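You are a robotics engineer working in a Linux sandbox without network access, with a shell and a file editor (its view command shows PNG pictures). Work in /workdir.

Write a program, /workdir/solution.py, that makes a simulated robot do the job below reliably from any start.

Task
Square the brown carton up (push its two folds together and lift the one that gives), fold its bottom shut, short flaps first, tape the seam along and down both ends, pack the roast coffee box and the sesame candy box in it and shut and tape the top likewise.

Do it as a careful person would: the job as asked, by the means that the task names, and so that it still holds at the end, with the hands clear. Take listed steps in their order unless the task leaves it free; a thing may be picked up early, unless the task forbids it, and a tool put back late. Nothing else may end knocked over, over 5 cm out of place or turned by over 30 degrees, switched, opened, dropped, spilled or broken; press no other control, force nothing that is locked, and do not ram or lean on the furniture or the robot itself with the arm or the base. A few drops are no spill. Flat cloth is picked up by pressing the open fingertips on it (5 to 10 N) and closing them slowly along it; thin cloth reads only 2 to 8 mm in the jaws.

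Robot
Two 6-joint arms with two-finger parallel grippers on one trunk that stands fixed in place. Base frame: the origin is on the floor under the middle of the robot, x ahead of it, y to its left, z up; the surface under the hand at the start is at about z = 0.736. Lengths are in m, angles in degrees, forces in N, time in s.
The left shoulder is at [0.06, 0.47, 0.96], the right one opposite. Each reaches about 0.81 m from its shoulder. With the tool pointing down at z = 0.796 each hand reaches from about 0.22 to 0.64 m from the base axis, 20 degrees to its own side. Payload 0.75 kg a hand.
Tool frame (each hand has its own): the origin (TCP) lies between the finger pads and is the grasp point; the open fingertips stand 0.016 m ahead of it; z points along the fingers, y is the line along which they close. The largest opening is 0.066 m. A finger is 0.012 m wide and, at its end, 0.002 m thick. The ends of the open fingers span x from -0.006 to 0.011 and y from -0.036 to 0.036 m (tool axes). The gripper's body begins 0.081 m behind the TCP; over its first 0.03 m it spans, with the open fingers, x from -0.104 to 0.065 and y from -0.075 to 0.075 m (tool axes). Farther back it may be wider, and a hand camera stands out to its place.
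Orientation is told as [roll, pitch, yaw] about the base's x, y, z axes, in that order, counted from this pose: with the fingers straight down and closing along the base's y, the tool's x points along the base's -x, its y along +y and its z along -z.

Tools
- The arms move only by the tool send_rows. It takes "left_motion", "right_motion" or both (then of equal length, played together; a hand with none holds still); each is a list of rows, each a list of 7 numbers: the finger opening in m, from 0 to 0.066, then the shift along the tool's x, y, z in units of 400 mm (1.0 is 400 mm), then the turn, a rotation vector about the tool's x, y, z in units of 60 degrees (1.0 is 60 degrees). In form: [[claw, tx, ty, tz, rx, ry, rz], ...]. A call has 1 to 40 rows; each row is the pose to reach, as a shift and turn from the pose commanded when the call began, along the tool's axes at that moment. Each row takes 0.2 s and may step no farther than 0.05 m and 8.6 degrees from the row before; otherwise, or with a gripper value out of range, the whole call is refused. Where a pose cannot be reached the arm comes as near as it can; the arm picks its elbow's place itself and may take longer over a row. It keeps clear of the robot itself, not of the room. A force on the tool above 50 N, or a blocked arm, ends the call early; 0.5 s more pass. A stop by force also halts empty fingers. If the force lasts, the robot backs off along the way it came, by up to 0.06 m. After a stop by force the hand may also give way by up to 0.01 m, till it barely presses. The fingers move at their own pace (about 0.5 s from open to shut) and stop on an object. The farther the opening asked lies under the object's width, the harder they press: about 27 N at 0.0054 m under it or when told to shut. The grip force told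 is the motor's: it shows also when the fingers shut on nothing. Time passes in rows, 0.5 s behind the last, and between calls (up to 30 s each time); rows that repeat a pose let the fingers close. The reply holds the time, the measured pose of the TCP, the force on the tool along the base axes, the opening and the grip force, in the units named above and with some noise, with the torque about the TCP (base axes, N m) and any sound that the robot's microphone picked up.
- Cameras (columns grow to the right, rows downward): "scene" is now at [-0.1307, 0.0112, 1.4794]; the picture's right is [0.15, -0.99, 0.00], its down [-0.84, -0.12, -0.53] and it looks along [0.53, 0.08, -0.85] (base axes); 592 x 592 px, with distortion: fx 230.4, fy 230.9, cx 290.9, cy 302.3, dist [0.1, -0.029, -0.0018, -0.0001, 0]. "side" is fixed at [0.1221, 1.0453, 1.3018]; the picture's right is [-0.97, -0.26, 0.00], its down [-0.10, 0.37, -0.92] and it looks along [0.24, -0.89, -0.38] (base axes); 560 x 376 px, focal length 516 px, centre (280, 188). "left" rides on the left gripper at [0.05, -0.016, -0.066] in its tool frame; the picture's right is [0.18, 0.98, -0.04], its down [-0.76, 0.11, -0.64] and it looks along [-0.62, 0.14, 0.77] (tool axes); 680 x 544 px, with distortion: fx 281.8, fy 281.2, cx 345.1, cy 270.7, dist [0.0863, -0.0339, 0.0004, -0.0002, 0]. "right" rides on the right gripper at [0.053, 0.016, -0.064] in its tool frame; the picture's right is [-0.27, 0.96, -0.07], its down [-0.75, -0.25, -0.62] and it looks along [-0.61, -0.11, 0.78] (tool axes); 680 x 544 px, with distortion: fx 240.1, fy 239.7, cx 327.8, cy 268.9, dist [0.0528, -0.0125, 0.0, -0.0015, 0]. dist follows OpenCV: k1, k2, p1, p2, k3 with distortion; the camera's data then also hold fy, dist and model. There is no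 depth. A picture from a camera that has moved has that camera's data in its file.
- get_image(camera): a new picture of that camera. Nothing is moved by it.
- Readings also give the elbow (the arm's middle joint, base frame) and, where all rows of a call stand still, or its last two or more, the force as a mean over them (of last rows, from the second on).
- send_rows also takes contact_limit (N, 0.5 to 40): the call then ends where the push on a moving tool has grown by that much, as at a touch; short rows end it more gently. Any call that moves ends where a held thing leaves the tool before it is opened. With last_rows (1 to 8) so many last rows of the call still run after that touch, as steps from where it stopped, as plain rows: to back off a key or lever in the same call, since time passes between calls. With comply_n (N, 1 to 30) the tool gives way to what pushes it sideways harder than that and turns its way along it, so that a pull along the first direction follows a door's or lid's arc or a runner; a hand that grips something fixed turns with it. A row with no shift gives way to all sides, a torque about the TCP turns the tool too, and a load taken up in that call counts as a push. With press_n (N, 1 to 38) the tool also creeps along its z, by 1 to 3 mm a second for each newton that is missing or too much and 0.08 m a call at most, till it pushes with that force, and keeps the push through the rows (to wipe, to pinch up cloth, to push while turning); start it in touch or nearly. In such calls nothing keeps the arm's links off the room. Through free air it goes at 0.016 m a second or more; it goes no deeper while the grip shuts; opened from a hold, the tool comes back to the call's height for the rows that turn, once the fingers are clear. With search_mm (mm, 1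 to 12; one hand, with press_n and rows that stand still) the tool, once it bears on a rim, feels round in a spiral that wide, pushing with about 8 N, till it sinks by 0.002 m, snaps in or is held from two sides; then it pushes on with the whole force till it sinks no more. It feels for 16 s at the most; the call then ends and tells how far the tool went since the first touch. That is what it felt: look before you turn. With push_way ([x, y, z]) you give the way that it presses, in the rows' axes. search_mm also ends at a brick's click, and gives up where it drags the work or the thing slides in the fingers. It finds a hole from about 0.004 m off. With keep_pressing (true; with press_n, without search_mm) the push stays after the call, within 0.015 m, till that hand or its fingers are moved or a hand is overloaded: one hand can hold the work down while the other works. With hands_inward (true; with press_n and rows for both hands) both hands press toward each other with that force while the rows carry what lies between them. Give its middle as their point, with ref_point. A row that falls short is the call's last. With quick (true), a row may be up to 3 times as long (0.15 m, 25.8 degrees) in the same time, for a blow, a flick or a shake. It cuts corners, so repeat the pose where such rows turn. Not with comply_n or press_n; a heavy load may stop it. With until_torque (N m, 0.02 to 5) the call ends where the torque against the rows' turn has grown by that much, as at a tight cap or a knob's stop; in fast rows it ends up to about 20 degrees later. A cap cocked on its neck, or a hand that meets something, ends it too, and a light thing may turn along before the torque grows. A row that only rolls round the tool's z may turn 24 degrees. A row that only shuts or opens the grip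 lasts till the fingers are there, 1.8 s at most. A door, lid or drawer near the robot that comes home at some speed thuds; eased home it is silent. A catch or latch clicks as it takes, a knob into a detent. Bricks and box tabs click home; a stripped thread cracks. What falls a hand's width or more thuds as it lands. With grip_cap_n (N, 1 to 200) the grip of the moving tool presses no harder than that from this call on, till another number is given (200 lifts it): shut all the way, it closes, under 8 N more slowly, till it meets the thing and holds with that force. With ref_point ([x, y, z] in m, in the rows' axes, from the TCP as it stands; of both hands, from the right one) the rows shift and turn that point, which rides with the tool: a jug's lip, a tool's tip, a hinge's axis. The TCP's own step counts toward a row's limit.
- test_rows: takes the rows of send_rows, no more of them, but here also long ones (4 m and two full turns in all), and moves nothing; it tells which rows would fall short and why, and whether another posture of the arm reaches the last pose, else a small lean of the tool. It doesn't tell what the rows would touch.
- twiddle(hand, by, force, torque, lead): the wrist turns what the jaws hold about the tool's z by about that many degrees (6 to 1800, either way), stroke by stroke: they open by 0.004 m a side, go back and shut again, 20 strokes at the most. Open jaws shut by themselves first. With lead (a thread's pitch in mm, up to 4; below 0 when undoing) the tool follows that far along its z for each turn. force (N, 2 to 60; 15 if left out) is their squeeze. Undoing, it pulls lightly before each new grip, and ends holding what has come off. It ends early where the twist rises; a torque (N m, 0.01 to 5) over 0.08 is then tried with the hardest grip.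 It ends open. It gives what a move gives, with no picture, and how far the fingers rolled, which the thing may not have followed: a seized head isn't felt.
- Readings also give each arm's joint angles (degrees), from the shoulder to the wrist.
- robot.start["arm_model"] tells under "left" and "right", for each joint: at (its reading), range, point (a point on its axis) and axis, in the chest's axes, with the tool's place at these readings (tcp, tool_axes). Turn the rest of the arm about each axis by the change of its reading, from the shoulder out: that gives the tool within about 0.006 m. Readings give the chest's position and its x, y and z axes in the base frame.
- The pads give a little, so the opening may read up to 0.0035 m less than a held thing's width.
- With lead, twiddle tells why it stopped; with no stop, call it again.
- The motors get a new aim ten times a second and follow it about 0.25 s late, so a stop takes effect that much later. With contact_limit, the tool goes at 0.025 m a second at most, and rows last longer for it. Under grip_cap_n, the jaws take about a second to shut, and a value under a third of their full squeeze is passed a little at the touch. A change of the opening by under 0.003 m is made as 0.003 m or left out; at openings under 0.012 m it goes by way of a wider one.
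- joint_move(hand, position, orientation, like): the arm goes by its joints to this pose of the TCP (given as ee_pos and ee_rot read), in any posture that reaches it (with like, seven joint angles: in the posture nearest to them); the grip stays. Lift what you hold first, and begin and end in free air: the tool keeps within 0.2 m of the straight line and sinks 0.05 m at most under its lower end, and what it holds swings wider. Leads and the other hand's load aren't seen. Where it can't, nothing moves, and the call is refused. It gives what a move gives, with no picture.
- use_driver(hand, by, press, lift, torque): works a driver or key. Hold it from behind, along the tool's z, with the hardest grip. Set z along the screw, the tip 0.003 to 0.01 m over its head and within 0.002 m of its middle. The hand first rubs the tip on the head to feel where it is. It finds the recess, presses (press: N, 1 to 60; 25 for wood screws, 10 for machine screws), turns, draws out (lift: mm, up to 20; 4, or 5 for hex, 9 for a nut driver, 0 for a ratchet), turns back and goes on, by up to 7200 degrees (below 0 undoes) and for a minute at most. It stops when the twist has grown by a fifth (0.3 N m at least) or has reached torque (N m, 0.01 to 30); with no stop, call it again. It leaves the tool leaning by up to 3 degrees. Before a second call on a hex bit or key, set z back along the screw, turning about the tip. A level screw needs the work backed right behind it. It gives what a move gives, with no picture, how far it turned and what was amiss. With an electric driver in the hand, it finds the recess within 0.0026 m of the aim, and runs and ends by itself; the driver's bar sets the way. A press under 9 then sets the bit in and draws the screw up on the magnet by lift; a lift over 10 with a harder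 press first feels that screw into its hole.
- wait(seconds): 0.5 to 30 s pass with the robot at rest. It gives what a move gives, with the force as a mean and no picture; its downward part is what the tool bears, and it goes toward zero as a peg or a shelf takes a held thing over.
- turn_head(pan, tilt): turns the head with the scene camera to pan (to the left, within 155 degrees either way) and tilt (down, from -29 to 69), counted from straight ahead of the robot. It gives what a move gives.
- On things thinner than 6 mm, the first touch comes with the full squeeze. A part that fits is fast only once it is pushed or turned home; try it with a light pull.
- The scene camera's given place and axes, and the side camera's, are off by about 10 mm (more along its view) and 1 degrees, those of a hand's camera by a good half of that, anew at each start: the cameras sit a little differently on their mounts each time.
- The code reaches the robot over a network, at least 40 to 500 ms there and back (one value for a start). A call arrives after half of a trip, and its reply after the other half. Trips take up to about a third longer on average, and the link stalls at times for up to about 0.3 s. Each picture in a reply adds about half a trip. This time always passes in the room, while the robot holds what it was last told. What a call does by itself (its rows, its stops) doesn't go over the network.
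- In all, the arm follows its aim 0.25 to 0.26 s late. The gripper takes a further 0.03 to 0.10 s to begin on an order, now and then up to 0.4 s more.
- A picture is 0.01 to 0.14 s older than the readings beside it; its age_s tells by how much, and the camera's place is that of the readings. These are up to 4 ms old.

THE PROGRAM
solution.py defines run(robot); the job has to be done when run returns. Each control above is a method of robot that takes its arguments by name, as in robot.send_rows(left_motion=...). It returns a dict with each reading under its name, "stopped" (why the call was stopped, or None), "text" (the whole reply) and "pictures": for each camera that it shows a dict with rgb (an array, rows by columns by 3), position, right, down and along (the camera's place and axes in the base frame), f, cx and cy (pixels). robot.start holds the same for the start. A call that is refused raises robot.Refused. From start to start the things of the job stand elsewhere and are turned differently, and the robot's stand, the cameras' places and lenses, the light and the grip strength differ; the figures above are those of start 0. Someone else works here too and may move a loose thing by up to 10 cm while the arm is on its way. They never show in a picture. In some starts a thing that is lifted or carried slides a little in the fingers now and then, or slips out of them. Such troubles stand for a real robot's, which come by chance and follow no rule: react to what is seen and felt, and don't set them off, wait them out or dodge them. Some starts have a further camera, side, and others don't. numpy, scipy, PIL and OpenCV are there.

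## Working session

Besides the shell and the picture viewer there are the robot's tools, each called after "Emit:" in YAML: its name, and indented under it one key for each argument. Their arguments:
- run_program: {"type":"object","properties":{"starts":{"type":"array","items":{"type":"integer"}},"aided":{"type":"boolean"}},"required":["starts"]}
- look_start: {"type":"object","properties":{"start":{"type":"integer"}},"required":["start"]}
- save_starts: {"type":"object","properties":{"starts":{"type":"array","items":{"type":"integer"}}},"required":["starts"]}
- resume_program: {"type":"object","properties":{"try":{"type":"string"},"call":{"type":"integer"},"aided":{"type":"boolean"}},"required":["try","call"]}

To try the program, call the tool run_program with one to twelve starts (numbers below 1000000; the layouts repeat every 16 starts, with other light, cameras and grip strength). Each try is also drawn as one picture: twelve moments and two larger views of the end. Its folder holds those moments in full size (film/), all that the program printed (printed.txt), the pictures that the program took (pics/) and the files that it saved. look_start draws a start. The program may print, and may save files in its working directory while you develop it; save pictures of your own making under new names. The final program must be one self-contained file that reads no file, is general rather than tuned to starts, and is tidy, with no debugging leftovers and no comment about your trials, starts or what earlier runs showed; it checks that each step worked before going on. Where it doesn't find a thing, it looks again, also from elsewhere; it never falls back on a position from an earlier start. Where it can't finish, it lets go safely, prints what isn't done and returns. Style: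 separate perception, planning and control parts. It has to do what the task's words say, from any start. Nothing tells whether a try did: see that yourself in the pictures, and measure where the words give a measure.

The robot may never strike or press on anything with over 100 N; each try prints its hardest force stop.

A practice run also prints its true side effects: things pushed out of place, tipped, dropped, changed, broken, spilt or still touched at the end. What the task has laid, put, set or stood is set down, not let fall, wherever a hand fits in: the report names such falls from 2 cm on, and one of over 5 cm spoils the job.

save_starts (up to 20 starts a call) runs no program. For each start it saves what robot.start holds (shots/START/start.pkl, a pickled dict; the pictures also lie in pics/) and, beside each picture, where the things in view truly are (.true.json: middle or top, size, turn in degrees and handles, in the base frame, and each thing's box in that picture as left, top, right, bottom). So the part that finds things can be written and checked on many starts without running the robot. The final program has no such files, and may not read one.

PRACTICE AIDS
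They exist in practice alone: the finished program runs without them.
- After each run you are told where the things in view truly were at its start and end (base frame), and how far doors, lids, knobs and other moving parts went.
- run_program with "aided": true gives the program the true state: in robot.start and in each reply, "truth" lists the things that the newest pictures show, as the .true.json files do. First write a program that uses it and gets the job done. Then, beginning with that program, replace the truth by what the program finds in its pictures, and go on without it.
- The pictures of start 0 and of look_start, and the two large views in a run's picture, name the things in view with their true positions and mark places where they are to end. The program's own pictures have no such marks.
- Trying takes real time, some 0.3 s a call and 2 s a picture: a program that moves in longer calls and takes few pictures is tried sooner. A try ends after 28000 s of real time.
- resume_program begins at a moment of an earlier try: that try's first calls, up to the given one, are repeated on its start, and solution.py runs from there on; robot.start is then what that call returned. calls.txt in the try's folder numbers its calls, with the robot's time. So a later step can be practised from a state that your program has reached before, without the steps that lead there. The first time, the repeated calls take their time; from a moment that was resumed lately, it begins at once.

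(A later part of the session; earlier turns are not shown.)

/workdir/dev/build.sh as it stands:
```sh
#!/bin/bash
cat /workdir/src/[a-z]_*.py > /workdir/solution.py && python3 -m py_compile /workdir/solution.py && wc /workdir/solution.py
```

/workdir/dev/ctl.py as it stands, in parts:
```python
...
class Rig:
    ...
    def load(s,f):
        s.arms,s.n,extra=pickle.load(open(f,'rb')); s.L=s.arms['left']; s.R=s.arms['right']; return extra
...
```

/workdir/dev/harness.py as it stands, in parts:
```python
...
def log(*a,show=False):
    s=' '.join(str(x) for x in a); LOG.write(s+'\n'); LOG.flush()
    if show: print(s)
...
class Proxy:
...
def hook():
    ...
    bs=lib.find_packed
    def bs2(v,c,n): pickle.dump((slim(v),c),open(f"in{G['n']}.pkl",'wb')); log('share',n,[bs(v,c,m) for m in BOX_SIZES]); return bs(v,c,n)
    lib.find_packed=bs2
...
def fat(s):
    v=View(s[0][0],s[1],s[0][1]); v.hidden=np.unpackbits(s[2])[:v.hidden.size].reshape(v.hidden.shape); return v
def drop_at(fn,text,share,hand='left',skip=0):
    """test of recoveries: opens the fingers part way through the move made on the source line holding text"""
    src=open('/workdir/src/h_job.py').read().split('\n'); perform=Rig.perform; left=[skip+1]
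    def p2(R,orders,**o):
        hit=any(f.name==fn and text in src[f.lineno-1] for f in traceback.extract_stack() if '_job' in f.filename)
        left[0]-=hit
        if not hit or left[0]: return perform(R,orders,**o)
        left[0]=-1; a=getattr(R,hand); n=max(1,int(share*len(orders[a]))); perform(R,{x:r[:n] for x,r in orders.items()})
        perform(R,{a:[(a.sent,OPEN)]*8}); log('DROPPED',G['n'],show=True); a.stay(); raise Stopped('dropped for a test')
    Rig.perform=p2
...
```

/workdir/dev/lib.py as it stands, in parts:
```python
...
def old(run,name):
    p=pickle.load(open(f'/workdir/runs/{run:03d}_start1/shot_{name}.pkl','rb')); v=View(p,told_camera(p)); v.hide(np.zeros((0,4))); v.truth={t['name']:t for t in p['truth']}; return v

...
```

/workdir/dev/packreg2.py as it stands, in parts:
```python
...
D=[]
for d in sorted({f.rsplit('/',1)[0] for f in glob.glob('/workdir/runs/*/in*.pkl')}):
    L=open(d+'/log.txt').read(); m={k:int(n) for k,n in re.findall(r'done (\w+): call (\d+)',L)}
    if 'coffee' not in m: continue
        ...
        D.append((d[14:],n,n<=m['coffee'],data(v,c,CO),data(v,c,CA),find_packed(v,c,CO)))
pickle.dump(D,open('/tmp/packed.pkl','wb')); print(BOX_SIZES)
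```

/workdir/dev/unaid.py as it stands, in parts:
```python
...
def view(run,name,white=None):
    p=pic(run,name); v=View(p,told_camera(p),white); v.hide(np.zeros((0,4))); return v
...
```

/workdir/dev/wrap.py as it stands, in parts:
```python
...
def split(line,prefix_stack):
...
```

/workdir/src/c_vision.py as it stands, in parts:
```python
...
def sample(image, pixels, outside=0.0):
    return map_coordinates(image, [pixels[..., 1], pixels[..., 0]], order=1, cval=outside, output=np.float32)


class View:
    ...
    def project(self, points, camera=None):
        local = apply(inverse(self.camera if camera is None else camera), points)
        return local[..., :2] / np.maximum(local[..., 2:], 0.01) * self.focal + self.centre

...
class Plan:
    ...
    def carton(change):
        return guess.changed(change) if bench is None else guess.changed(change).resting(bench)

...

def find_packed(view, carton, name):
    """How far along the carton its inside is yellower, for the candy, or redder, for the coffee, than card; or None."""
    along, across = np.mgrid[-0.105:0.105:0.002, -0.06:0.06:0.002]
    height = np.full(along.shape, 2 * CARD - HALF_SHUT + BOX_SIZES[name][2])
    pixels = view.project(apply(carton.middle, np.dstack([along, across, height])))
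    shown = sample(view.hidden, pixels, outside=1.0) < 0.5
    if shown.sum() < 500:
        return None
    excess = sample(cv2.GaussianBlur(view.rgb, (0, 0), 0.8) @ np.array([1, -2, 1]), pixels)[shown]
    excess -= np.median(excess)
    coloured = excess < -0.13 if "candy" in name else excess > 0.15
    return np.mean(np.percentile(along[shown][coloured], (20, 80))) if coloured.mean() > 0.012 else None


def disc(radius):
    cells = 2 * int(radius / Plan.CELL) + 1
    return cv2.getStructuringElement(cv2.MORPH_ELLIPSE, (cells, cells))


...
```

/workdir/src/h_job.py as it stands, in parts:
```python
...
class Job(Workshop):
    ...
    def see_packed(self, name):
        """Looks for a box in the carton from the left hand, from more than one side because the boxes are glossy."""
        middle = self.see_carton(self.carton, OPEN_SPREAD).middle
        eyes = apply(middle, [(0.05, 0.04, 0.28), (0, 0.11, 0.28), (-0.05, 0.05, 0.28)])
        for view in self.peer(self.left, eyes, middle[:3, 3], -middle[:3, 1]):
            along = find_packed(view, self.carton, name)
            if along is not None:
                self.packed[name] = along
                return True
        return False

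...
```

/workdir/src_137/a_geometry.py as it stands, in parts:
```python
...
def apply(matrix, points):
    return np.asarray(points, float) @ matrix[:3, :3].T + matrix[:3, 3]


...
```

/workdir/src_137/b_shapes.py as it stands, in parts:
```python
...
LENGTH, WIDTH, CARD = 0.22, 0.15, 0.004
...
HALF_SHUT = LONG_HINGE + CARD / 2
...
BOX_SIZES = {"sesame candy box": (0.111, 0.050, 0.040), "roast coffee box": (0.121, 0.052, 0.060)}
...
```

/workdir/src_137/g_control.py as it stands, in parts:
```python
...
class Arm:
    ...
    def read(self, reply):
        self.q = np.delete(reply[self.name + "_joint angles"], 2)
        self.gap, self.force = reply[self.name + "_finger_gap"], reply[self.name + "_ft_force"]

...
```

```bash
cd /workdir; python3 - <<'EOF'
p='src/c_vision.py'; s=open(p).read()
a=s.index('def find_packed'); b=s.index('def disc(')
s=s[:a]+'''def find_packed(view, carton, name, taken):
    """How far along the carton, clear of the places taken, a box shows by its colour or by its gloss; or None."""
    along, across = np.mgrid[-0.105:0.105:0.002, -0.06:0.06:0.002]
    height = np.full(along.shape, 2 * CARD - HALF_SHUT + BOX_SIZES[name][2])
    pixels = view.project(apply(carton.middle, np.dstack([along, across, height])))
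    shown = sample(view.hidden, pixels, outside=1.0) < 0.5
    if shown.sum() < 500:
        return None
    red, green, blue = (sample(layer, pixels)[shown] for layer in cv2.split(cv2.GaussianBlur(view.rgb, (0, 0), 0.8)))
    along, excess = along[shown], red - 2 * green + blue
    excess -= np.median(excess)
    free = np.abs(along[:, None] - np.array(taken)).min(axis=1, initial=1) > 0.04
    coloured = free & (excess < -0.13 if "candy" in name else excess > 0.15)
    glossy = free & (blue > np.median(blue) + 0.4)
    if coloured.mean() < 0.012 and glossy.mean() < 0.07:
        return None
    return np.mean(np.percentile(along[coloured | glossy], (20, 80)))


'''+s[b:]
open(p,'w').write(s)
p='src/h_job.py'; s=open(p).read()
s=s.replace("find_packed(view, self.carton, name)","find_packed(view, self.carton, name, list(self.packed.values()))")
open(p,'w').write(s)
p='dev/harness.py'; s=open(p).read()
s=s.replace("def bs2(v,c,n):","def bs2(v,c,n,t):").replace("[bs(v,c,m) for m in BOX_SIZES]); return bs(v,c,n)","[bs(v,c,m,t) for m in BOX_SIZES]); return bs(v,c,n,t)")
open(p,'w').write(s)
EOF
cd dev; cat > packreg.py <<'EOF'
"""find_packed on saved hand views, against the older colour-only result"""
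from harness import *
import glob
CO,CA=sorted(BOX_SIZES); old={(r,n):o for r,n,_,_,_,o in pickle.load(open('/tmp/packed.pkl','rb'))}
f3=lambda a:'-' if a is None else round(a*1e3)
for d in sorted({f.rsplit('/',1)[0] for f in glob.glob('/workdir/runs/*/in*.pkl')}):
    L=open(d+'/log.txt').read(); m={k:int(n) for k,n in re.findall(r'done (\w+): call (\d+)',L)}
    if 'coffee' not in m: continue
    out=d[14:].replace('start',''); taken=[]
    for f in sorted(glob.glob(d+'/in*.pkl'),key=lambda f:int(re.findall(r'\d+',f)[-1])):
        n=int(re.findall(r'\d+',f)[-1]); s,c=pickle.load(open(f,'rb')); v=fat(s)
        if n<=m['coffee']:
            a=find_packed(v,c,CO,[]); taken=[a] if a is not None else []
            out+=f' co {f3(old[d[14:],n])}>{f3(a)}'+(' FALSE' if find_packed(v,c,CA,taken) is not None else '')
        else: out+=f' ca {f3(find_packed(v,c,CA,taken))}'
    print(out,end=' ; ')
EOF
python3 packreg.py
```

```text
082_12 co -66>-62 ca 10 ; 083_35 co ->- co -60>-55 ca 14 ; 083_37 co -49>-51 ca 14 ; 083_38 co -58>-53 ca 20 ; 083_41 co -58>-54 ca 11 ; 083_42 co -60>-57 ca 17 ; 083_43 co -58>-54 ca - ca 13 ; 083_45 co -54>-58 ca 15 ; 088_32 co -55>-54 ca 16 ; 088_36 co -71>-67 ca 9 ; 088_41 co -59>-55 ca 14 ; 088_46 co -58>-59 ca 13 ; 088_52 co -67>-63 ca 9 ; 088_57 co -69>-65 ca 10 ; 092_44 co -66>-61 ca 7 ; 092_50 co -68>-67 ca 8 ; 092_51 co -67>-59 ca 10 ; 092_53 co -56>-56 ca - ca 17 ; 092_54 co -68>-64 ca 14 ; 092_55 co -64>-66 ca 14 ; 092_56 co -55>-57 ca 18 ; 092_58 co -71>-65 ca 11 ; 094_48 co -54>-56 ca 13 ; 094_58 co ->- co -63>-57 ca 17 ; 094_59 co -63>-57 ca 9 ; 094_60 co -73>-70 ca 11 ; 094_61 co -53>-55 ca 14 ; 094_62 co -63>-61 ca 16 ; 094_63 co ->- co -74>-68 ca 7 ; 094_67 co -67>-65 ca 14 ca 14 ; 094_72 co -62>-63 ca 14 ; 094_73 co -72>-67 ca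 9 ; 101_67 co -68>-65 ca 15 ; 102_74 co -63>-58 ca 19 ca 24 ; 102_75 co -63>-58 ca 18 ; 102_76 co -55>-51 ca - ca - ca - ca - ca - ca - ; 102_77 co -54>-55 ca 30 ; 102_78 co -58>-61 ca 28 ; 102_79 co -72>-67 ca 8 ; 102_81 co -70>-64 ca 10 ; 102_83 co -66>-59 ca 14 ; 102_84 co -70>-65 ca 10 ; 102_85 co -54>-56 ca 29 ; 110_76 co -63>-60 ca 14 ; 110_80 co -51>-53 ca 28 ; 110_82 co -44>-47 ca 39 ; 110_86 co -64>-60 ca 20 ; 110_87 co -61>-59 ca - ca - ca - ca 23 ; 110_88 co -55>-57 ca 28 ; 110_89 co -67>-61 ca 19 ; 110_90 co -63>-59 ca 20 ; 110_91 co -70>-63 ca 16 ; 110_92 co -66>-62 ca 13 ; 110_93 co -60>-58 ca 21 ; 110_94 co -56>-59 ca 27 ; 115_231 co -63>-66 ca - ca - ca - ca 18 ; 115_233 co -63>-59 ca 22 ; 125_250 co -66>-61 ca 19 ; 125_252 co -59>-56 ca 19 ; 128_259 co -55>-50 ca 26 ; 130_263 co -58>-61 ca 26 ; 130_264 co -53>-56 ca 28 ; 130_268 co ->- co ->- co ->- co -60>-56 ca 16 ; 130_271 co -67>-63 ca 12 ; 
```

```bash
cd /workdir; dev/build.sh; awk 'length>120' solution.py | wc -l; python3 -c "import solution"; python3 -m pyflakes solution.py 2>&1 | head; rm -rf src_139; cp -r src src_139; ls runs | tail -3; df -h . | tail -1
```

```text
  2873  15868 137881 /workdir/solution.py
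0
python3.13: No module named pyflakes
137_start283
137_start284
138_start275
/dev/vda        252G   29G   53G  35% /
```

Emit:
run_program:
  starts: [275,276,285,286,287,288,289,290,291,292,293,294]

```text
start 275: the program ran to its end; ended at 1247 s after 655 calls; force stops 0; side effects: none; picture: runs/139_start275/film.png
truly, at the start (base frame, m): roast coffee box middle [0.394, 0.18, 0.766], turned 160.0 degrees; brown carton inside top [0.453, 0.013, 0.813], turned -99.0 degrees; sesame candy box middle [0.571, 0.158, 0.755], turned 174.0 degrees; brown carton back bottom flap middle [0.386, -0.128, 0.745], turned to 0.0 degrees (shut 90.0, open 0.0); brown carton right bottom flap middle [0.384, -0.163, 0.739], turned to -0.0 degrees (shut 90.0, open 0.0); brown carton back wall middle [0.473, -0.142, 0.745], turned to 178.0 degrees (shut 90.0, open 0.0); brown carton front bottom flap middle [0.41, 0.02, 0.736], turned to 0.0 degrees (shut 90.0, open 0.0); brown carton right wall middle [0.468, -0.177, 0.739], turned to 2.0 degrees (shut 90.0, open 0.0); brown carton left bottom flap middle [0.419, 0.054, 0.742], turned to 0.0 degrees (shut 90.0, open 0.0); brown carton left wall middle [0.503, 0.041, 0.742], turned to 2.0 degrees (shut 90.0, open 0.0); brown carton back top flap middle [0.561, -0.156, 0.745], turned to 0.0 degrees (shut 90.0, open 0.0); brown carton right top flap middle [0.552, -0.19, 0.739], turned to -0.0 degrees (shut 90.0, open 0.0); brown carton front top flap middle [0.585, -0.008, 0.736], turned to 0.0 degrees (shut 90.0, open 0.0); brown carton left top flap middle [0.587, 0.027, 0.742], turned to 0.0 degrees (shut 90.0, open 0.0); yellow lantern pane middle [0.486, 1.014, 0.788], turned -87.0 degrees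; red lantern pane middle [0.538, 1.017, 0.788], turned -87.0 degrees
truly, at the end (base frame, m): brown carton middle [0.363, -0.138, 0.787], turned 155.0 degrees; roast coffee box middle [0.336, -0.037, 0.773], turned 67.0 degrees; brown carton inside top [0.396, -0.069, 0.742], turned 155.0 degrees; sesame candy box middle [0.408, -0.066, 0.761], turned 66.0 degrees; red tape gun middle [0.553, -0.416, 0.763], turned -27.0 degrees
truly, parts that move: brown carton back bottom flap turns from 90 (shut) to 0 (open) degrees: 0 at the start, -24.7 to 90.6 on the way, 90 at the end; brown carton right bottom flap turns from 90 (shut) to 0 (open) degrees: -0 at the start, -0.9 to 105.6 on the way, 89.7 at the end; brown carton back wall turns from 90 (shut) to 0 (open) degrees: 178 at the start, 45 to 178 on the way, 92.6 at the end; brown carton front bottom flap turns from 90 (shut) to 0 (open) degrees: 0 at the start, -83.3 to 90.3 on the way, 90 at the end; brown carton right wall turns from 90 (shut) to 0 (open) degrees: 2 at the start, 2 to 135 on the way, 87.4 at the end; brown carton left bottom flap turns from 90 (shut) to 0 (open) degrees: 0 at the start, -5 to 104.5 on the way, 89.7 at the end; brown carton left wall turns from 90 (shut) to 0 (open) degrees: 2 at the start, 2 to 135 on the way, 87.4 at the end; brown carton back top flap turns from 90 (shut) to 0 (open) degrees: 0 at the start, -25.8 to 90.6 on the way, 90.3 at the end
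Trying again, because stopped in row 3 (left hand): the force on the tool changed by as much as was asked; the commanded pose now lies on the row's line, as far along as the tool got
The carton is packed, shut and taped.

start 276: the program ran to its end; ended at 1244 s after 730 calls; force stops 0; side effects: none; picture: runs/139_start276/film.png
truly, at the start (base frame, m): roast coffee box middle [0.572, 0.075, 0.771], turned 53.0 degrees; brown carton inside top [0.491, -0.133, 0.821], turned -99.0 degrees; sesame candy box middle [0.411, 0.188, 0.761], turned -169.0 degrees; brown carton front bottom flap middle [0.447, -0.126, 0.744], turned to 0.0 degrees (shut 90.0, open 0.0); brown carton left bottom flap middle [0.457, -0.092, 0.751], turned to 0.0 degrees (shut 90.0, open 0.0); brown carton back bottom flap middle [0.424, -0.274, 0.754], turned to 0.0 degrees (shut 90.0, open 0.0); brown carton left wall middle [0.541, -0.105, 0.751], turned to 2.0 degrees (shut 90.0, open 0.0); brown carton back wall middle [0.512, -0.288, 0.754], turned to 178.0 degrees (shut 90.0, open 0.0); yellow lantern pane middle [0.598, 0.924, 0.805], turned -96.0 degrees; brown carton left top flap middle [0.625, -0.119, 0.751], turned to 0.0 degrees (shut 90.0, open 0.0); brown carton front top flap middle [0.623, -0.154, 0.744], turned to 0.0 degrees (shut 90.0, open 0.0); brown carton back top flap middle [0.599, -0.302, 0.754], turned to 0.0 degrees (shut 90.0, open 0.0); red tape gun middle [0.46, -0.447, 0.772], turned -39.0 degrees; red lantern pane middle [0.657, 0.918, 0.805], turned -96.0 degrees
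truly, at the end (base frame, m): brown carton middle [0.366, -0.13, 0.795], turned 158.0 degrees; roast coffee box middle [0.341, -0.033, 0.778], turned 71.0 degrees; brown carton inside top [0.395, -0.059, 0.75], turned 158.0 degrees; sesame candy box middle [0.414, -0.063, 0.767], turned 69.0 degrees; red tape gun middle [0.468, -0.455, 0.772], turned -42.0 degrees
truly, parts that move: brown carton front bottom flap turns from 90 (shut) to 0 (open) degrees: 0 at the start, -82.7 to 90.3 on the way, 90 at the end; brown carton left bottom flap turns from 90 (shut) to 0 (open) degrees: 0 at the start, -4.9 to 102.7 on the way, 89.7 at the end; brown carton back bottom flap turns from 90 (shut) to 0 (open) degrees: 0 at the start, -24.2 to 90.6 on the way, 90 at the end; brown carton left wall turns from 90 (shut) to 0 (open) degrees: 2 at the start, 2 to 135 on the way, 87.4 at the end; brown carton back wall turns from 90 (shut) to 0 (open) degrees: 178 at the start, 45 to 178 on the way, 92.6 at the end; brown carton left top flap turns from 90 (shut) to 0 (open) degrees: 0 at the start, -0.2 to 104.4 on the way, 90 at the end; brown carton front top flap turns from 90 (shut) to 0 (open) degrees: 0 at the start, -83.3 to 90.3 on the way, 90.3 at the end; brown carton back top flap turns from 90 (shut) to 0 (open) degrees: 0 at the start, -25.7 to 90.5 on the way, 90.3 at the end
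The carton is packed, shut and taped.

start 285: the program ran to its end; ended at 1148 s after 631 calls; force stops 0; side effects: none; picture: runs/139_start285/film.png
truly, at the start (base frame, m): brown carton middle [0.439, 0.001, 0.751], turned -82.0 degrees; roast coffee box middle [0.279, 0.153, 0.779], turned -69.0 degrees; brown carton inside top [0.394, -0.005, 0.828], turned -82.0 degrees; sesame candy box middle [0.445, 0.181, 0.769], turned 12.0 degrees; brown carton back bottom flap middle [0.371, -0.16, 0.76], turned to 0.0 degrees (shut 90.0, open 0.0); brown carton front bottom flap middle [0.351, -0.011, 0.751], turned to 0.0 degrees (shut 90.0, open 0.0); brown carton left bottom flap middle [0.35, 0.024, 0.758], turned to 0.0 degrees (shut 90.0, open 0.0); brown carton left wall middle [0.434, 0.036, 0.758], turned to 2.0 degrees (shut 90.0, open 0.0); brown carton left top flap middle [0.518, 0.047, 0.758], turned to 0.0 degrees (shut 90.0, open 0.0); brown carton back wall middle [0.459, -0.148, 0.76], turned to 178.0 degrees (shut 90.0, open 0.0); brown carton front top flap middle [0.527, 0.013, 0.751], turned to 0.0 degrees (shut 90.0, open 0.0); brown carton back top flap middle [0.547, -0.135, 0.76], turned to 0.0 degrees (shut 90.0, open 0.0)
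truly, at the end (base frame, m): brown carton middle [0.357, -0.141, 0.802], turned 156.0 degrees; roast coffee box middle [0.338, -0.047, 0.786], turned -112.0 degrees; brown carton inside top [0.389, -0.071, 0.757], turned 156.0 degrees; sesame candy box middle [0.418, -0.076, 0.775], turned -115.0 degrees; red tape gun middle [0.451, -0.435, 0.779], turned 42.0 degrees
truly, parts that move: brown carton back bottom flap turns from 90 (shut) to 0 (open) degrees: 0 at the start, -25.9 to 90.7 on the way, 90 at the end; brown carton front bottom flap turns from 90 (shut) to 0 (open) degrees: 0 at the start, -83.2 to 90.3 on the way, 90 at the end; brown carton left bottom flap turns from 90 (shut) to 0 (open) degrees: 0 at the start, -4.9 to 103.8 on the way, 89.7 at the end; brown carton left wall turns from 90 (shut) to 0 (open) degrees: 2 at the start, 2 to 135 on the way, 90.8 at the end; brown carton left top flap turns from 90 (shut) to 0 (open) degrees: 0 at the start, 0 to 103.4 on the way, 90 at the end; brown carton back wall turns from 90 (shut) to 0 (open) degrees: 178 at the start, 45 to 178 on the way, 89.2 at the end; brown carton front top flap turns from 90 (shut) to 0 (open) degrees: 0 at the start, -83.5 to 90.3 on the way, 90.3 at the end; brown carton back top flap turns from 90 (shut) to 0 (open) degrees: 0 at the start, -26 to 90.7 on the way, 90.3 at the end
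The carton is packed, shut and taped.

start 286: the program ran to its end; ended at 1267 s after 778 calls; force stops 0; side effects: none; picture: runs/139_start286/film.png
truly, at the start (base frame, m): brown carton middle [0.327, -0.134, 0.738], turned -95.0 degrees; roast coffee box middle [0.301, 0.06, 0.766], turned -4.0 degrees; brown carton inside top [0.282, -0.13, 0.814], turned -95.0 degrees; sesame candy box middle [0.468, -0.005, 0.756], turned -4.0 degrees; brown carton back top flap middle [0.402, -0.291, 0.747], turned to 0.0 degrees (shut 90.0, open 0.0); brown carton right top flap middle [0.395, -0.325, 0.74], turned to -0.0 degrees (shut 90.0, open 0.0); brown carton back wall middle [0.314, -0.283, 0.747], turned to 178.0 degrees (shut 90.0, open 0.0); brown carton right wall middle [0.311, -0.318, 0.74], turned to 2.0 degrees (shut 90.0, open 0.0); brown carton front top flap middle [0.415, -0.141, 0.738], turned to 0.0 degrees (shut 90.0, open 0.0); brown carton left top flap middle [0.415, -0.106, 0.744], turned to 0.0 degrees (shut 90.0, open 0.0); brown carton left wall middle [0.33, -0.099, 0.744], turned to 2.0 degrees (shut 90.0, open 0.0); brown carton back bottom flap middle [0.225, -0.275, 0.747], turned to 0.0 degrees (shut 90.0, open 0.0); brown carton right bottom flap middle [0.226, -0.31, 0.74], turned to -0.0 degrees (shut 90.0, open 0.0); brown carton left bottom flap middle [0.245, -0.091, 0.744], turned to 0.0 degrees (shut 90.0, open 0.0); brown carton front bottom flap middle [0.238, -0.126, 0.738], turned to 0.0 degrees (shut 90.0, open 0.0); carton leaflet middle [0.775, -0.166, 0.869], turned -89.0 degrees
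truly, at the end (base frame, m): brown carton middle [0.358, -0.14, 0.788], turned 156.0 degrees; roast coffee box middle [0.332, -0.04, 0.773], turned -114.0 degrees; brown carton inside top [0.39, -0.07, 0.744], turned 156.0 degrees; sesame candy box middle [0.41, -0.075, 0.762], turned -113.0 degrees; red tape gun middle [0.454, -0.594, 0.765], turned 4.0 degrees; yellow lantern pane middle [0.443, 0.827, 0.796], turned -90.0 degrees
truly, parts that move: brown carton back top flap turns from 90 (shut) to 0 (open) degrees: 0 at the start, -24.4 to 90.5 on the way, 90.3 at the end; brown carton right top flap turns from 90 (shut) to 0 (open) degrees: -0 at the start, -0 to 104.8 on the way, 90 at the end; brown carton back wall turns from 90 (shut) to 0 (open) degrees: 178 at the start, 45 to 178 on the way, 92.5 at the end; brown carton right wall turns from 90 (shut) to 0 (open) degrees: 2 at the start, 2 to 135 on the way, 87.5 at the end; brown carton front top flap turns from 90 (shut) to 0 (open) degrees: 0 at the start, -82.1 to 90.3 on the way, 90.3 at the end; brown carton left top flap turns from 90 (shut) to 0 (open) degrees: 0 at the start, -0.8 to 102.7 on the way, 90 at the end; brown carton left wall turns from 90 (shut) to 0 (open) degrees: 2 at the start, 2 to 135 on the way, 87.5 at the end; brown carton back bottom flap turns from 90 (shut) to 0 (open) degrees: 0 at the start, -22.4 to 90.6 on the way, 90 at the end
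Trying again, because stopped in row 14 (left hand): the held thing left the tool; the commanded pose is now the measured one
Trying again, because stopped in row 4 (left hand): the held thing left the tool; the commanded pose is now the measured one
Trying again, because stopped in row 4 (right hand): the held thing left the tool; the commanded pose is now the measured one
The carton is packed, shut and taped.

start 287: the program ran to its end; ended at 1313 s after 631 calls; force stops 0; side effects: none; picture: runs/139_start287/film.png
truly, at the start (base frame, m): brown carton middle [0.38, -0.029, 0.747], turned -83.0 degrees; roast coffee box middle [0.384, 0.143, 0.776], turned -139.0 degrees; brown carton inside top [0.335, -0.034, 0.824], turned -83.0 degrees; sesame candy box middle [0.259, 0.225, 0.766], turned 88.0 degrees; brown carton back bottom flap middle [0.309, -0.188, 0.756], turned to 0.0 degrees (shut 90.0, open 0.0); brown carton back wall middle [0.398, -0.177, 0.756], turned to 178.0 degrees (shut 90.0, open 0.0); brown carton front bottom flap middle [0.292, -0.039, 0.747], turned to 0.0 degrees (shut 90.0, open 0.0); brown carton left bottom flap middle [0.291, -0.004, 0.753], turned to 0.0 degrees (shut 90.0, open 0.0); brown carton left wall middle [0.376, 0.006, 0.753], turned to 2.0 degrees (shut 90.0, open 0.0); brown carton back top flap middle [0.486, -0.167, 0.756], turned to 0.0 degrees (shut 90.0, open 0.0); brown carton front top flap middle [0.468, -0.018, 0.747], turned to 0.0 degrees (shut 90.0, open 0.0); brown carton left top flap middle [0.46, 0.016, 0.753], turned to 0.0 degrees (shut 90.0, open 0.0); red tape gun middle [0.509, -0.432, 0.774], turned 60.0 degrees
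truly, at the end (base frame, m): brown carton middle [0.351, -0.135, 0.798], turned 154.0 degrees; roast coffee box middle [0.324, -0.038, 0.783], turned 67.0 degrees; sesame candy box middle [0.399, -0.07, 0.772], turned 64.0 degrees; red tape gun middle [0.512, -0.437, 0.774], turned 58.0 degrees
truly, parts that move: brown carton back bottom flap turns from 90 (shut) to 0 (open) degrees: 0 at the start, -22.9 to 90.7 on the way, 90 at the end; brown carton back wall turns from 90 (shut) to 0 (open) degrees: 178 at the start, 45 to 178 on the way, 92.3 at the end; brown carton front bottom flap turns from 90 (shut) to 0 (open) degrees: 0 at the start, -82.8 to 90.3 on the way, 90 at the end; brown carton left bottom flap turns from 90 (shut) to 0 (open) degrees: 0 at the start, -5 to 102.7 on the way, 89.7 at the end; brown carton left wall turns from 90 (shut) to 0 (open) degrees: 2 at the start, 2 to 135 on the way, 87.7 at the end; brown carton back top flap turns from 90 (shut) to 0 (open) degrees: 0 at the start, -23.6 to 90.5 on the way, 90.3 at the end; brown carton front top flap turns from 90 (shut) to 0 (open) degrees: 0 at the start, -82.9 to 90.3 on the way, 90.3 at the end; brown carton left top flap turns from 90 (shut) to 0 (open) degrees: 0 at the start, -0.8 to 104.4 on the way, 90 at the end
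The carton is packed, shut and taped.

start 288: the program ran to its end; ended at 1233 s after 698 calls; force stops 0; side effects: none; picture: runs/139_start288/film.png
truly, at the start (base frame, m): roast coffee box middle [0.576, 0.08, 0.768], turned -14.0 degrees; brown carton inside top [0.383, -0.102, 0.815], turned -113.0 degrees; sesame candy box middle [0.372, 0.085, 0.758], turned -22.0 degrees; brown carton back wall middle [0.366, -0.258, 0.747], turned to 178.0 degrees (shut 90.0, open 0.0); brown carton back top flap middle [0.448, -0.292, 0.747], turned to 0.0 degrees (shut 90.0, open 0.0); brown carton right wall middle [0.353, -0.29, 0.741], turned to 2.0 degrees (shut 90.0, open 0.0); brown carton right top flap middle [0.431, -0.323, 0.741], turned to -0.0 degrees (shut 90.0, open 0.0); brown carton back bottom flap middle [0.284, -0.224, 0.747], turned to 0.0 degrees (shut 90.0, open 0.0); brown carton right bottom flap middle [0.274, -0.258, 0.741], turned to -0.0 degrees (shut 90.0, open 0.0); brown carton front top flap middle [0.506, -0.153, 0.738], turned to 0.0 degrees (shut 90.0, open 0.0); brown carton left wall middle [0.437, -0.087, 0.744], turned to 2.0 degrees (shut 90.0, open 0.0); brown carton left top flap middle [0.516, -0.119, 0.744], turned to 0.0 degrees (shut 90.0, open 0.0); brown carton front bottom flap middle [0.342, -0.085, 0.738], turned to 0.0 degrees (shut 90.0, open 0.0); brown carton left bottom flap middle [0.359, -0.054, 0.744], turned to 0.0 degrees (shut 90.0, open 0.0); red tape gun middle [0.417, -0.532, 0.765], turned -29.0 degrees; carton leaflet middle [0.728, -0.26, 0.869], turned -95.0 degrees
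truly, at the end (base frame, m): brown carton middle [0.358, -0.13, 0.789], turned 156.0 degrees; roast coffee box middle [0.333, -0.04, 0.775], turned -113.0 degrees; brown carton inside top [0.389, -0.06, 0.744], turned 156.0 degrees; sesame candy box middle [0.416, -0.068, 0.764], turned -112.0 degrees; red tape gun middle [0.413, -0.545, 0.765], turned -38.0 degrees
truly, parts that move: brown carton back wall turns from 90 (shut) to 0 (open) degrees: 178 at the start, 45 to 178 on the way, 92.5 at the end; brown carton back top flap turns from 90 (shut) to 0 (open) degrees: 0 at the start, -25.2 to 90.5 on the way, 90.3 at the end; brown carton right wall turns from 90 (shut) to 0 (open) degrees: 2 at the start, 2 to 135 on the way, 87.5 at the end; brown carton right top flap turns from 90 (shut) to 0 (open) degrees: -0 at the start, -0 to 101.6 on the way, 90 at the end; brown carton back bottom flap turns from 90 (shut) to 0 (open) degrees: 0 at the start, -22.8 to 90.5 on the way, 90 at the end; brown carton right bottom flap turns from 90 (shut) to 0 (open) degrees: -0 at the start, -0.5 to 103.4 on the way, 89.7 at the end; brown carton front top flap turns from 90 (shut) to 0 (open) degrees: 0 at the start, -82.5 to 90.3 on the way, 90.3 at the end; brown carton left wall turns from 90 (shut) to 0 (open) degrees: 2 at the start, 2 to 135 on the way, 87.5 at the end
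The carton is packed, shut and taped.

start 289: the program ran to its end; ended at 1097 s after 669 calls; force stops 0; side effects: none; picture: runs/139_start289/film.png
truly, at the start (base frame, m): brown carton middle [0.355, -0.009, 0.745], turned -109.0 degrees; roast coffee box middle [0.574, 0.076, 0.774], turned 138.0 degrees; brown carton inside top [0.313, 0.005, 0.821], turned -109.0 degrees; sesame candy box middle [0.395, 0.201, 0.764], turned 95.0 degrees; brown carton back wall middle [0.307, -0.152, 0.754], turned to 178.0 degrees (shut 90.0, open 0.0); brown carton left wall middle [0.366, 0.024, 0.751], turned to 2.0 degrees (shut 90.0, open 0.0); brown carton back top flap middle [0.392, -0.18, 0.754], turned to 0.0 degrees (shut 90.0, open 0.0); brown carton front top flap middle [0.439, -0.038, 0.745], turned to 0.0 degrees (shut 90.0, open 0.0); brown carton left top flap middle [0.447, -0.003, 0.751], turned to 0.0 degrees (shut 90.0, open 0.0); brown carton back bottom flap middle [0.223, -0.123, 0.754], turned to 0.0 degrees (shut 90.0, open 0.0); brown carton front bottom flap middle [0.271, 0.019, 0.745], turned to 0.0 degrees (shut 90.0, open 0.0); brown carton left bottom flap middle [0.286, 0.051, 0.751], turned to 0.0 degrees (shut 90.0, open 0.0); red tape gun middle [0.488, -0.407, 0.772], turned 14.0 degrees; carton leaflet middle [0.757, -0.111, 0.876], turned -88.0 degrees
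truly, at the end (base frame, m): brown carton middle [0.367, -0.15, 0.795], turned 152.0 degrees; roast coffee box middle [0.344, -0.051, 0.781], turned 63.0 degrees; brown carton inside top [0.403, -0.082, 0.751], turned 152.0 degrees; sesame candy box middle [0.416, -0.087, 0.769], turned 62.0 degrees; red tape gun middle [0.496, -0.402, 0.772], turned 16.0 degrees
truly, parts that move: brown carton back wall turns from 90 (shut) to 0 (open) degrees: 178 at the start, 45 to 178 on the way, 92.5 at the end; brown carton left wall turns from 90 (shut) to 0 (open) degrees: 2 at the start, 2 to 135 on the way, 87.5 at the end; brown carton back top flap turns from 90 (shut) to 0 (open) degrees: 0 at the start, -25.4 to 90.5 on the way, 90.3 at the end; brown carton front top flap turns from 90 (shut) to 0 (open) degrees: 0 at the start, -82.9 to 90.3 on the way, 90.3 at the end; brown carton left top flap turns from 90 (shut) to 0 (open) degrees: 0 at the start, -0.9 to 101.2 on the way, 90 at the end; brown carton back bottom flap turns from 90 (shut) to 0 (open) degrees: 0 at the start, -23.8 to 90.6 on the way, 90 at the end; brown carton front bottom flap turns from 90 (shut) to 0 (open) degrees: 0 at the start, -83.3 to 90.3 on the way, 90 at the end; brown carton left bottom flap turns from 90 (shut) to 0 (open) degrees: 0 at the start, -4.8 to 104.6 on the way, 89.7 at the end
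Trying again, because stopped in row 3 (left hand): the held thing left the tool; the commanded pose is now the measured one
The carton is packed, shut and taped.

start 290: the program ran to its end; ended at 1331 s after 769 calls; force stops 0; side effects: none; picture: runs/139_start290/film.png
truly, at the start (base frame, m): roast coffee box middle [0.629, 0.127, 0.765], turned -66.0 degrees; brown carton inside top [0.343, -0.144, 0.811], turned -87.0 degrees; sesame candy box middle [0.382, 0.055, 0.754], turned 151.0 degrees; brown carton back wall middle [0.397, -0.291, 0.743], turned to 178.0 degrees (shut 90.0, open 0.0); brown carton back top flap middle [0.485, -0.286, 0.743], turned to 0.0 degrees (shut 90.0, open 0.0); brown carton back bottom flap middle [0.308, -0.296, 0.743], turned to 0.0 degrees (shut 90.0, open 0.0); brown carton front top flap middle [0.477, -0.136, 0.734], turned to 0.0 degrees (shut 90.0, open 0.0); brown carton left wall middle [0.386, -0.106, 0.741], turned to 2.0 degrees (shut 90.0, open 0.0); brown carton front bottom flap middle [0.299, -0.147, 0.734], turned to 0.0 degrees (shut 90.0, open 0.0); brown carton left top flap middle [0.471, -0.101, 0.741], turned to 0.0 degrees (shut 90.0, open 0.0); brown carton left bottom flap middle [0.301, -0.111, 0.741], turned to 0.0 degrees (shut 90.0, open 0.0); red tape gun middle [0.512, -0.475, 0.761], turned 14.0 degrees; yellow lantern pane middle [0.506, 0.893, 0.788], turned -89.0 degrees; red lantern pane middle [0.559, 0.894, 0.788], turned -89.0 degrees; carton leaflet middle [0.738, -0.174, 0.865], turned -88.0 degrees; green lantern pane middle [0.609, 0.894, 0.788], turned -89.0 degrees
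truly, at the end (base frame, m): brown carton middle [0.356, -0.142, 0.785], turned 154.0 degrees; roast coffee box middle [0.333, -0.045, 0.772], turned -114.0 degrees; brown carton inside top [0.39, -0.073, 0.74], turned 154.0 degrees; sesame candy box middle [0.41, -0.077, 0.76], turned 65.0 degrees; red tape gun middle [0.518, -0.478, 0.761], turned 12.0 degrees
truly, parts that move: brown carton back wall turns from 90 (shut) to 0 (open) degrees: 178 at the start, 45 to 178 on the way, 92 at the end; brown carton back top flap turns from 90 (shut) to 0 (open) degrees: 0 at the start, -26.1 to 90.6 on the way, 90.3 at the end; brown carton back bottom flap turns from 90 (shut) to 0 (open) degrees: 0 at the start, -24.8 to 90.6 on the way, 90 at the end; brown carton front top flap turns from 90 (shut) to 0 (open) degrees: 0 at the start, -82.2 to 90.3 on the way, 90.3 at the end; brown carton left wall turns from 90 (shut) to 0 (open) degrees: 2 at the start, 2 to 135 on the way, 88 at the end; brown carton front bottom flap turns from 90 (shut) to 0 (open) degrees: 0 at the start, -82.9 to 90.3 on the way, 90 at the end; brown carton left top flap turns from 90 (shut) to 0 (open) degrees: 0 at the start, -0.6 to 104.6 on the way, 90 at the end; brown carton left bottom flap turns from 90 (shut) to 0 (open) degrees: 0 at the start, -4.9 to 102.7 on the way, 89.7 at the end
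Trying again, because stopped in row 2 (left hand): the held thing left the tool; the commanded pose is now the measured one
Trying again, because the fingers came down on something
Trying again, because stopped in row 1 (left hand): the held thing left the tool; the commanded pose is now the measured one
The carton is packed, shut and taped.

start 291: the program ran to its end; ended at 1013 s after 650 calls; force stops 0; side effects: none; picture: runs/139_start291/film.png
truly, at the start (base frame, m): brown carton middle [0.497, 0.006, 0.736], turned -99.0 degrees; roast coffee box middle [0.394, 0.18, 0.766], turned 160.0 degrees; brown carton inside top [0.453, 0.013, 0.813], turned -99.0 degrees; sesame candy box middle [0.571, 0.158, 0.755], turned 174.0 degrees; brown carton back bottom flap middle [0.386, -0.128, 0.745], turned to 0.0 degrees (shut 90.0, open 0.0); brown carton back wall middle [0.473, -0.142, 0.745], turned to 178.0 degrees (shut 90.0, open 0.0); brown carton front bottom flap middle [0.41, 0.02, 0.736], turned to 0.0 degrees (shut 90.0, open 0.0); brown carton left bottom flap middle [0.419, 0.054, 0.742], turned to 0.0 degrees (shut 90.0, open 0.0); brown carton left wall middle [0.503, 0.041, 0.742], turned to 2.0 degrees (shut 90.0, open 0.0); brown carton back top flap middle [0.561, -0.156, 0.745], turned to 0.0 degrees (shut 90.0, open 0.0); brown carton front top flap middle [0.585, -0.008, 0.736], turned to 0.0 degrees (shut 90.0, open 0.0); brown carton left top flap middle [0.587, 0.027, 0.742], turned to 0.0 degrees (shut 90.0, open 0.0)
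truly, at the end (base frame, m): brown carton middle [0.365, -0.136, 0.787], turned 154.0 degrees; roast coffee box middle [0.336, -0.037, 0.773], turned 65.0 degrees; brown carton inside top [0.398, -0.067, 0.742], turned 154.0 degrees; sesame candy box middle [0.409, -0.067, 0.761], turned 65.0 degrees; red tape gun middle [0.559, -0.419, 0.763], turned -28.0 degrees
truly, parts that move: brown carton back bottom flap turns from 90 (shut) to 0 (open) degrees: 0 at the start, -24.5 to 90.6 on the way, 90 at the end; brown carton back wall turns from 90 (shut) to 0 (open) degrees: 178 at the start, 45 to 178 on the way, 92.5 at the end; brown carton front bottom flap turns from 90 (shut) to 0 (open) degrees: 0 at the start, -82.8 to 90.3 on the way, 90 at the end; brown carton left bottom flap turns from 90 (shut) to 0 (open) degrees: 0 at the start, -5 to 102.6 on the way, 89.7 at the end; brown carton left wall turns from 90 (shut) to 0 (open) degrees: 2 at the start, 2 to 135 on the way, 87.5 at the end; brown carton back top flap turns from 90 (shut) to 0 (open) degrees: 0 at the start, -25.9 to 90.4 on the way, 90.3 at the end; brown carton front top flap turns from 90 (shut) to 0 (open) degrees: 0 at the start, -83.4 to 90.3 on the way, 90.3 at the end; brown carton left top flap turns from 90 (shut) to 0 (open) degrees: 0 at the start, -0.9 to 100.7 on the way, 90 at the end
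The carton is packed, shut and taped.

start 292: the program ran to its end; ended at 350 s after 197 calls; force stops 0; side effects: none; picture: runs/139_start292/film.png
truly, at the start (base frame, m): brown carton middle [0.535, -0.14, 0.744], turned -99.0 degrees; roast coffee box middle [0.572, 0.075, 0.771], turned 53.0 degrees; brown carton inside top [0.491, -0.133, 0.821], turned -99.0 degrees; sesame candy box middle [0.411, 0.188, 0.761], turned -169.0 degrees; brown carton back bottom flap middle [0.424, -0.274, 0.754], turned to 0.0 degrees (shut 90.0, open 0.0); brown carton back wall middle [0.512, -0.288, 0.754], turned to 178.0 degrees (shut 90.0, open 0.0); red tape gun middle [0.46, -0.447, 0.772], turned -39.0 degrees; brown carton back top flap middle [0.599, -0.302, 0.754], turned to 0.0 degrees (shut 90.0, open 0.0); brown carton left bottom flap middle [0.457, -0.092, 0.751], turned to 0.0 degrees (shut 90.0, open 0.0); brown carton front bottom flap middle [0.447, -0.126, 0.744], turned to 0.0 degrees (shut 90.0, open 0.0); brown carton left wall middle [0.541, -0.105, 0.751], turned to 2.0 degrees (shut 90.0, open 0.0); brown carton front top flap middle [0.623, -0.154, 0.744], turned to 0.0 degrees (shut 90.0, open 0.0); brown carton left top flap middle [0.625, -0.119, 0.751], turned to 0.0 degrees (shut 90.0, open 0.0); carton leaflet middle [0.778, -0.331, 0.875], turned -100.0 degrees
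truly, at the end (base frame, m): brown carton middle [0.518, -0.179, 0.745], turned -93.0 degrees; roast coffee box middle [0.583, 0.385, 0.771], turned 171.0 degrees; brown carton inside top [0.473, -0.176, 0.821], turned -93.0 degrees; sesame candy box middle [0.4, 0.428, 0.761], turned 173.0 degrees; red tape gun middle [0.468, -0.477, 0.772], turned -39.0 degrees; brown carton right bottom flap middle [0.422, -0.358, 0.747], turned to -0.0 degrees (shut 90.0, open 0.0); brown carton back bottom flap middle [0.42, -0.323, 0.753], turned to 0.4 degrees (shut 90.0, open 0.0)
truly, parts that move: brown carton back bottom flap turns from 90 (shut) to 0 (open) degrees: 0 at the start, 0 to 0.4 on the way, 0.4 at the end; brown carton back wall turns from 90 (shut) to 0 (open) degrees: 178 at the start, 178 to 178 on the way, 178 at the end; brown carton back top flap turns from 90 (shut) to 0 (open) degrees: 0 at the start, 0 to 0 on the way, 0 at the end; brown carton left bottom flap turns from 90 (shut) to 0 (open) degrees: 0 at the start, -0.2 to 0.4 on the way, 0.4 at the end; brown carton front bottom flap turns from 90 (shut) to 0 (open) degrees: 0 at the start, -0.1 to 0 on the way, 0 at the end; brown carton left wall turns from 90 (shut) to 0 (open) degrees: 2 at the start, 2 to 2 on the way, 2 at the end; brown carton front top flap turns from 90 (shut) to 0 (open) degrees: 0 at the start, 0 to 0 on the way, -0 at the end; brown carton left top flap turns from 90 (shut) to 0 (open) degrees: 0 at the start, 0 to 0 on the way, 0 at the end
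Trying again, because the hands do not get at the flat carton's edges
Trying again, because the hands do not get at the flat carton's edges
Trying again, because the hands do not get at the flat carton's edges
Trying again, because the hands do not get at the flat carton's edges
Trying again, because the hands do not get at the flat carton's edges
Giving up, because the hands do not get at the flat carton's edges. Not done: lay the carton out; measure the work place; open the carton; stand it up; square it; fold the bottom shut; tape the bottom; turn the carton over; spread its top flaps; pack the roast coffee box; pack the sesame candy box; fold the top shut; tape the top; put the tape gun back.

start 293: the program ran to its end; ended at 1354 s after 750 calls; force stops 0; side effects: none; picture: runs/139_start293/film.png
truly, at the start (base frame, m): brown carton middle [0.44, -0.086, 0.748], turned -125.0 degrees; roast coffee box middle [0.331, 0.27, 0.776], turned -89.0 degrees; brown carton inside top [0.403, -0.06, 0.824], turned -125.0 degrees; sesame candy box middle [0.546, 0.15, 0.766], turned -33.0 degrees; brown carton back bottom flap middle [0.281, -0.157, 0.757], turned to 0.0 degrees (shut 90.0, open 0.0); brown carton back wall middle [0.354, -0.208, 0.757], turned to 178.0 degrees (shut 90.0, open 0.0); brown carton front bottom flap middle [0.367, -0.035, 0.748], turned to 0.0 degrees (shut 90.0, open 0.0); brown carton right bottom flap middle [0.264, -0.188, 0.75], turned to -0.0 degrees (shut 90.0, open 0.0); brown carton left bottom flap middle [0.391, -0.008, 0.754], turned to 0.0 degrees (shut 90.0, open 0.0); brown carton left wall middle [0.46, -0.057, 0.754], turned to 2.0 degrees (shut 90.0, open 0.0); brown carton back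 top flap middle [0.426, -0.259, 0.757], turned to 0.0 degrees (shut 90.0, open 0.0); brown carton front top flap middle [0.513, -0.137, 0.748], turned to 0.0 degrees (shut 90.0, open 0.0); brown carton left top flap middle [0.53, -0.106, 0.754], turned to 0.0 degrees (shut 90.0, open 0.0); red tape gun middle [0.414, -0.434, 0.775], turned -5.0 degrees
truly, at the end (base frame, m): brown carton middle [0.366, -0.138, 0.798], turned 154.0 degrees; roast coffee box middle [0.34, -0.041, 0.783], turned -113.0 degrees; brown carton inside top [0.4, -0.069, 0.754], turned 154.0 degrees; sesame candy box middle [0.416, -0.075, 0.772], turned -116.0 degrees; red tape gun middle [0.409, -0.433, 0.775], turned -4.0 degrees
truly, parts that move: brown carton back bottom flap turns from 90 (shut) to 0 (open) degrees: 0 at the start, -22.2 to 90.6 on the way, 90 at the end; brown carton back wall turns from 90 (shut) to 0 (open) degrees: 178 at the start, 45 to 178 on the way, 92.5 at the end; brown carton front bottom flap turns from 90 (shut) to 0 (open) degrees: 0 at the start, -82.1 to 90.3 on the way, 90 at the end; brown carton right bottom flap turns from 90 (shut) to 0 (open) degrees: -0 at the start, -1.3 to 104.1 on the way, 89.7 at the end; brown carton left bottom flap turns from 90 (shut) to 0 (open) degrees: 0 at the start, -5.1 to 103.1 on the way, 89.7 at the end; brown carton left wall turns from 90 (shut) to 0 (open) degrees: 2 at the start, 2 to 135 on the way, 87.5 at the end; brown carton back top flap turns from 90 (shut) to 0 (open) degrees: 0 at the start, -24.4 to 90.5 on the way, 90.3 at the end; brown carton front top flap turns from 90 (shut) to 0 (open) degrees: 0 at the start, -82 to 90.3 on the way, 90.3 at the end
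Trying again, because the tape does not unwind
Trying again, because the tape does not unwind
The carton is packed, shut and taped.

start 294: the program ran to its end; ended at 1151 s after 718 calls; force stops 0; side effects: none; picture: runs/139_start294/film.png
truly, at the start (base frame, m): brown carton middle [0.5, -0.165, 0.733], turned -107.0 degrees; roast coffee box middle [0.357, 0.103, 0.76], turned 47.0 degrees; brown carton inside top [0.457, -0.152, 0.81], turned -107.0 degrees; sesame candy box middle [0.501, 0.174, 0.751], turned -91.0 degrees; brown carton back wall middle [0.456, -0.308, 0.742], turned to 178.0 degrees (shut 90.0, open 0.0); brown carton back bottom flap middle [0.371, -0.282, 0.742], turned to 0.0 degrees (shut 90.0, open 0.0); brown carton right bottom flap middle [0.364, -0.317, 0.735], turned to -0.0 degrees (shut 90.0, open 0.0); brown carton back top flap middle [0.541, -0.335, 0.742], turned to 0.0 degrees (shut 90.0, open 0.0); brown carton front bottom flap middle [0.415, -0.139, 0.733], turned to 0.0 degrees (shut 90.0, open 0.0); brown carton left wall middle [0.51, -0.132, 0.739], turned to 2.0 degrees (shut 90.0, open 0.0); brown carton front top flap middle [0.585, -0.191, 0.733], turned to 0.0 degrees (shut 90.0, open 0.0); brown carton left bottom flap middle [0.429, -0.107, 0.739], turned to 0.0 degrees (shut 90.0, open 0.0); red tape gun middle [0.518, -0.534, 0.76], turned -2.0 degrees; brown carton left top flap middle [0.591, -0.157, 0.739], turned to 0.0 degrees (shut 90.0, open 0.0)
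truly, at the end (base frame, m): brown carton middle [0.387, -0.142, 0.783], turned 158.0 degrees; roast coffee box middle [0.357, -0.041, 0.767], turned 70.0 degrees; brown carton inside top [0.415, -0.071, 0.739], turned 158.0 degrees; sesame candy box middle [0.434, -0.074, 0.756], turned -111.0 degrees; red tape gun middle [0.521, -0.543, 0.76], turned 2.0 degrees
truly, parts that move: brown carton back wall turns from 90 (shut) to 0 (open) degrees: 178 at the start, 45 to 178 on the way, 92.6 at the end; brown carton back bottom flap turns from 90 (shut) to 0 (open) degrees: 0 at the start, -25.9 to 90.6 on the way, 90 at the end; brown carton right bottom flap turns from 90 (shut) to 0 (open) degrees: -0 at the start, -1.2 to 100.8 on the way, 89.7 at the end; brown carton back top flap turns from 90 (shut) to 0 (open) degrees: 0 at the start, -26.8 to 90.4 on the way, 90.3 at the end; brown carton front bottom flap turns from 90 (shut) to 0 (open) degrees: 0 at the start, -82.7 to 90.3 on the way, 90 at the end; brown carton left wall turns from 90 (shut) to 0 (open) degrees: 2 at the start, 2 to 135 on the way, 87.4 at the end; brown carton front top flap turns from 90 (shut) to 0 (open) degrees: 0 at the start, -83.5 to 90.3 on the way, 90.3 at the end; brown carton left bottom flap turns from 90 (shut) to 0 (open) degrees: 0 at the start, -4.8 to 100.9 on the way, 89.7 at the end
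Trying again, because the fingers missed the sesame candy box
The carton is packed, shut and taped.
```

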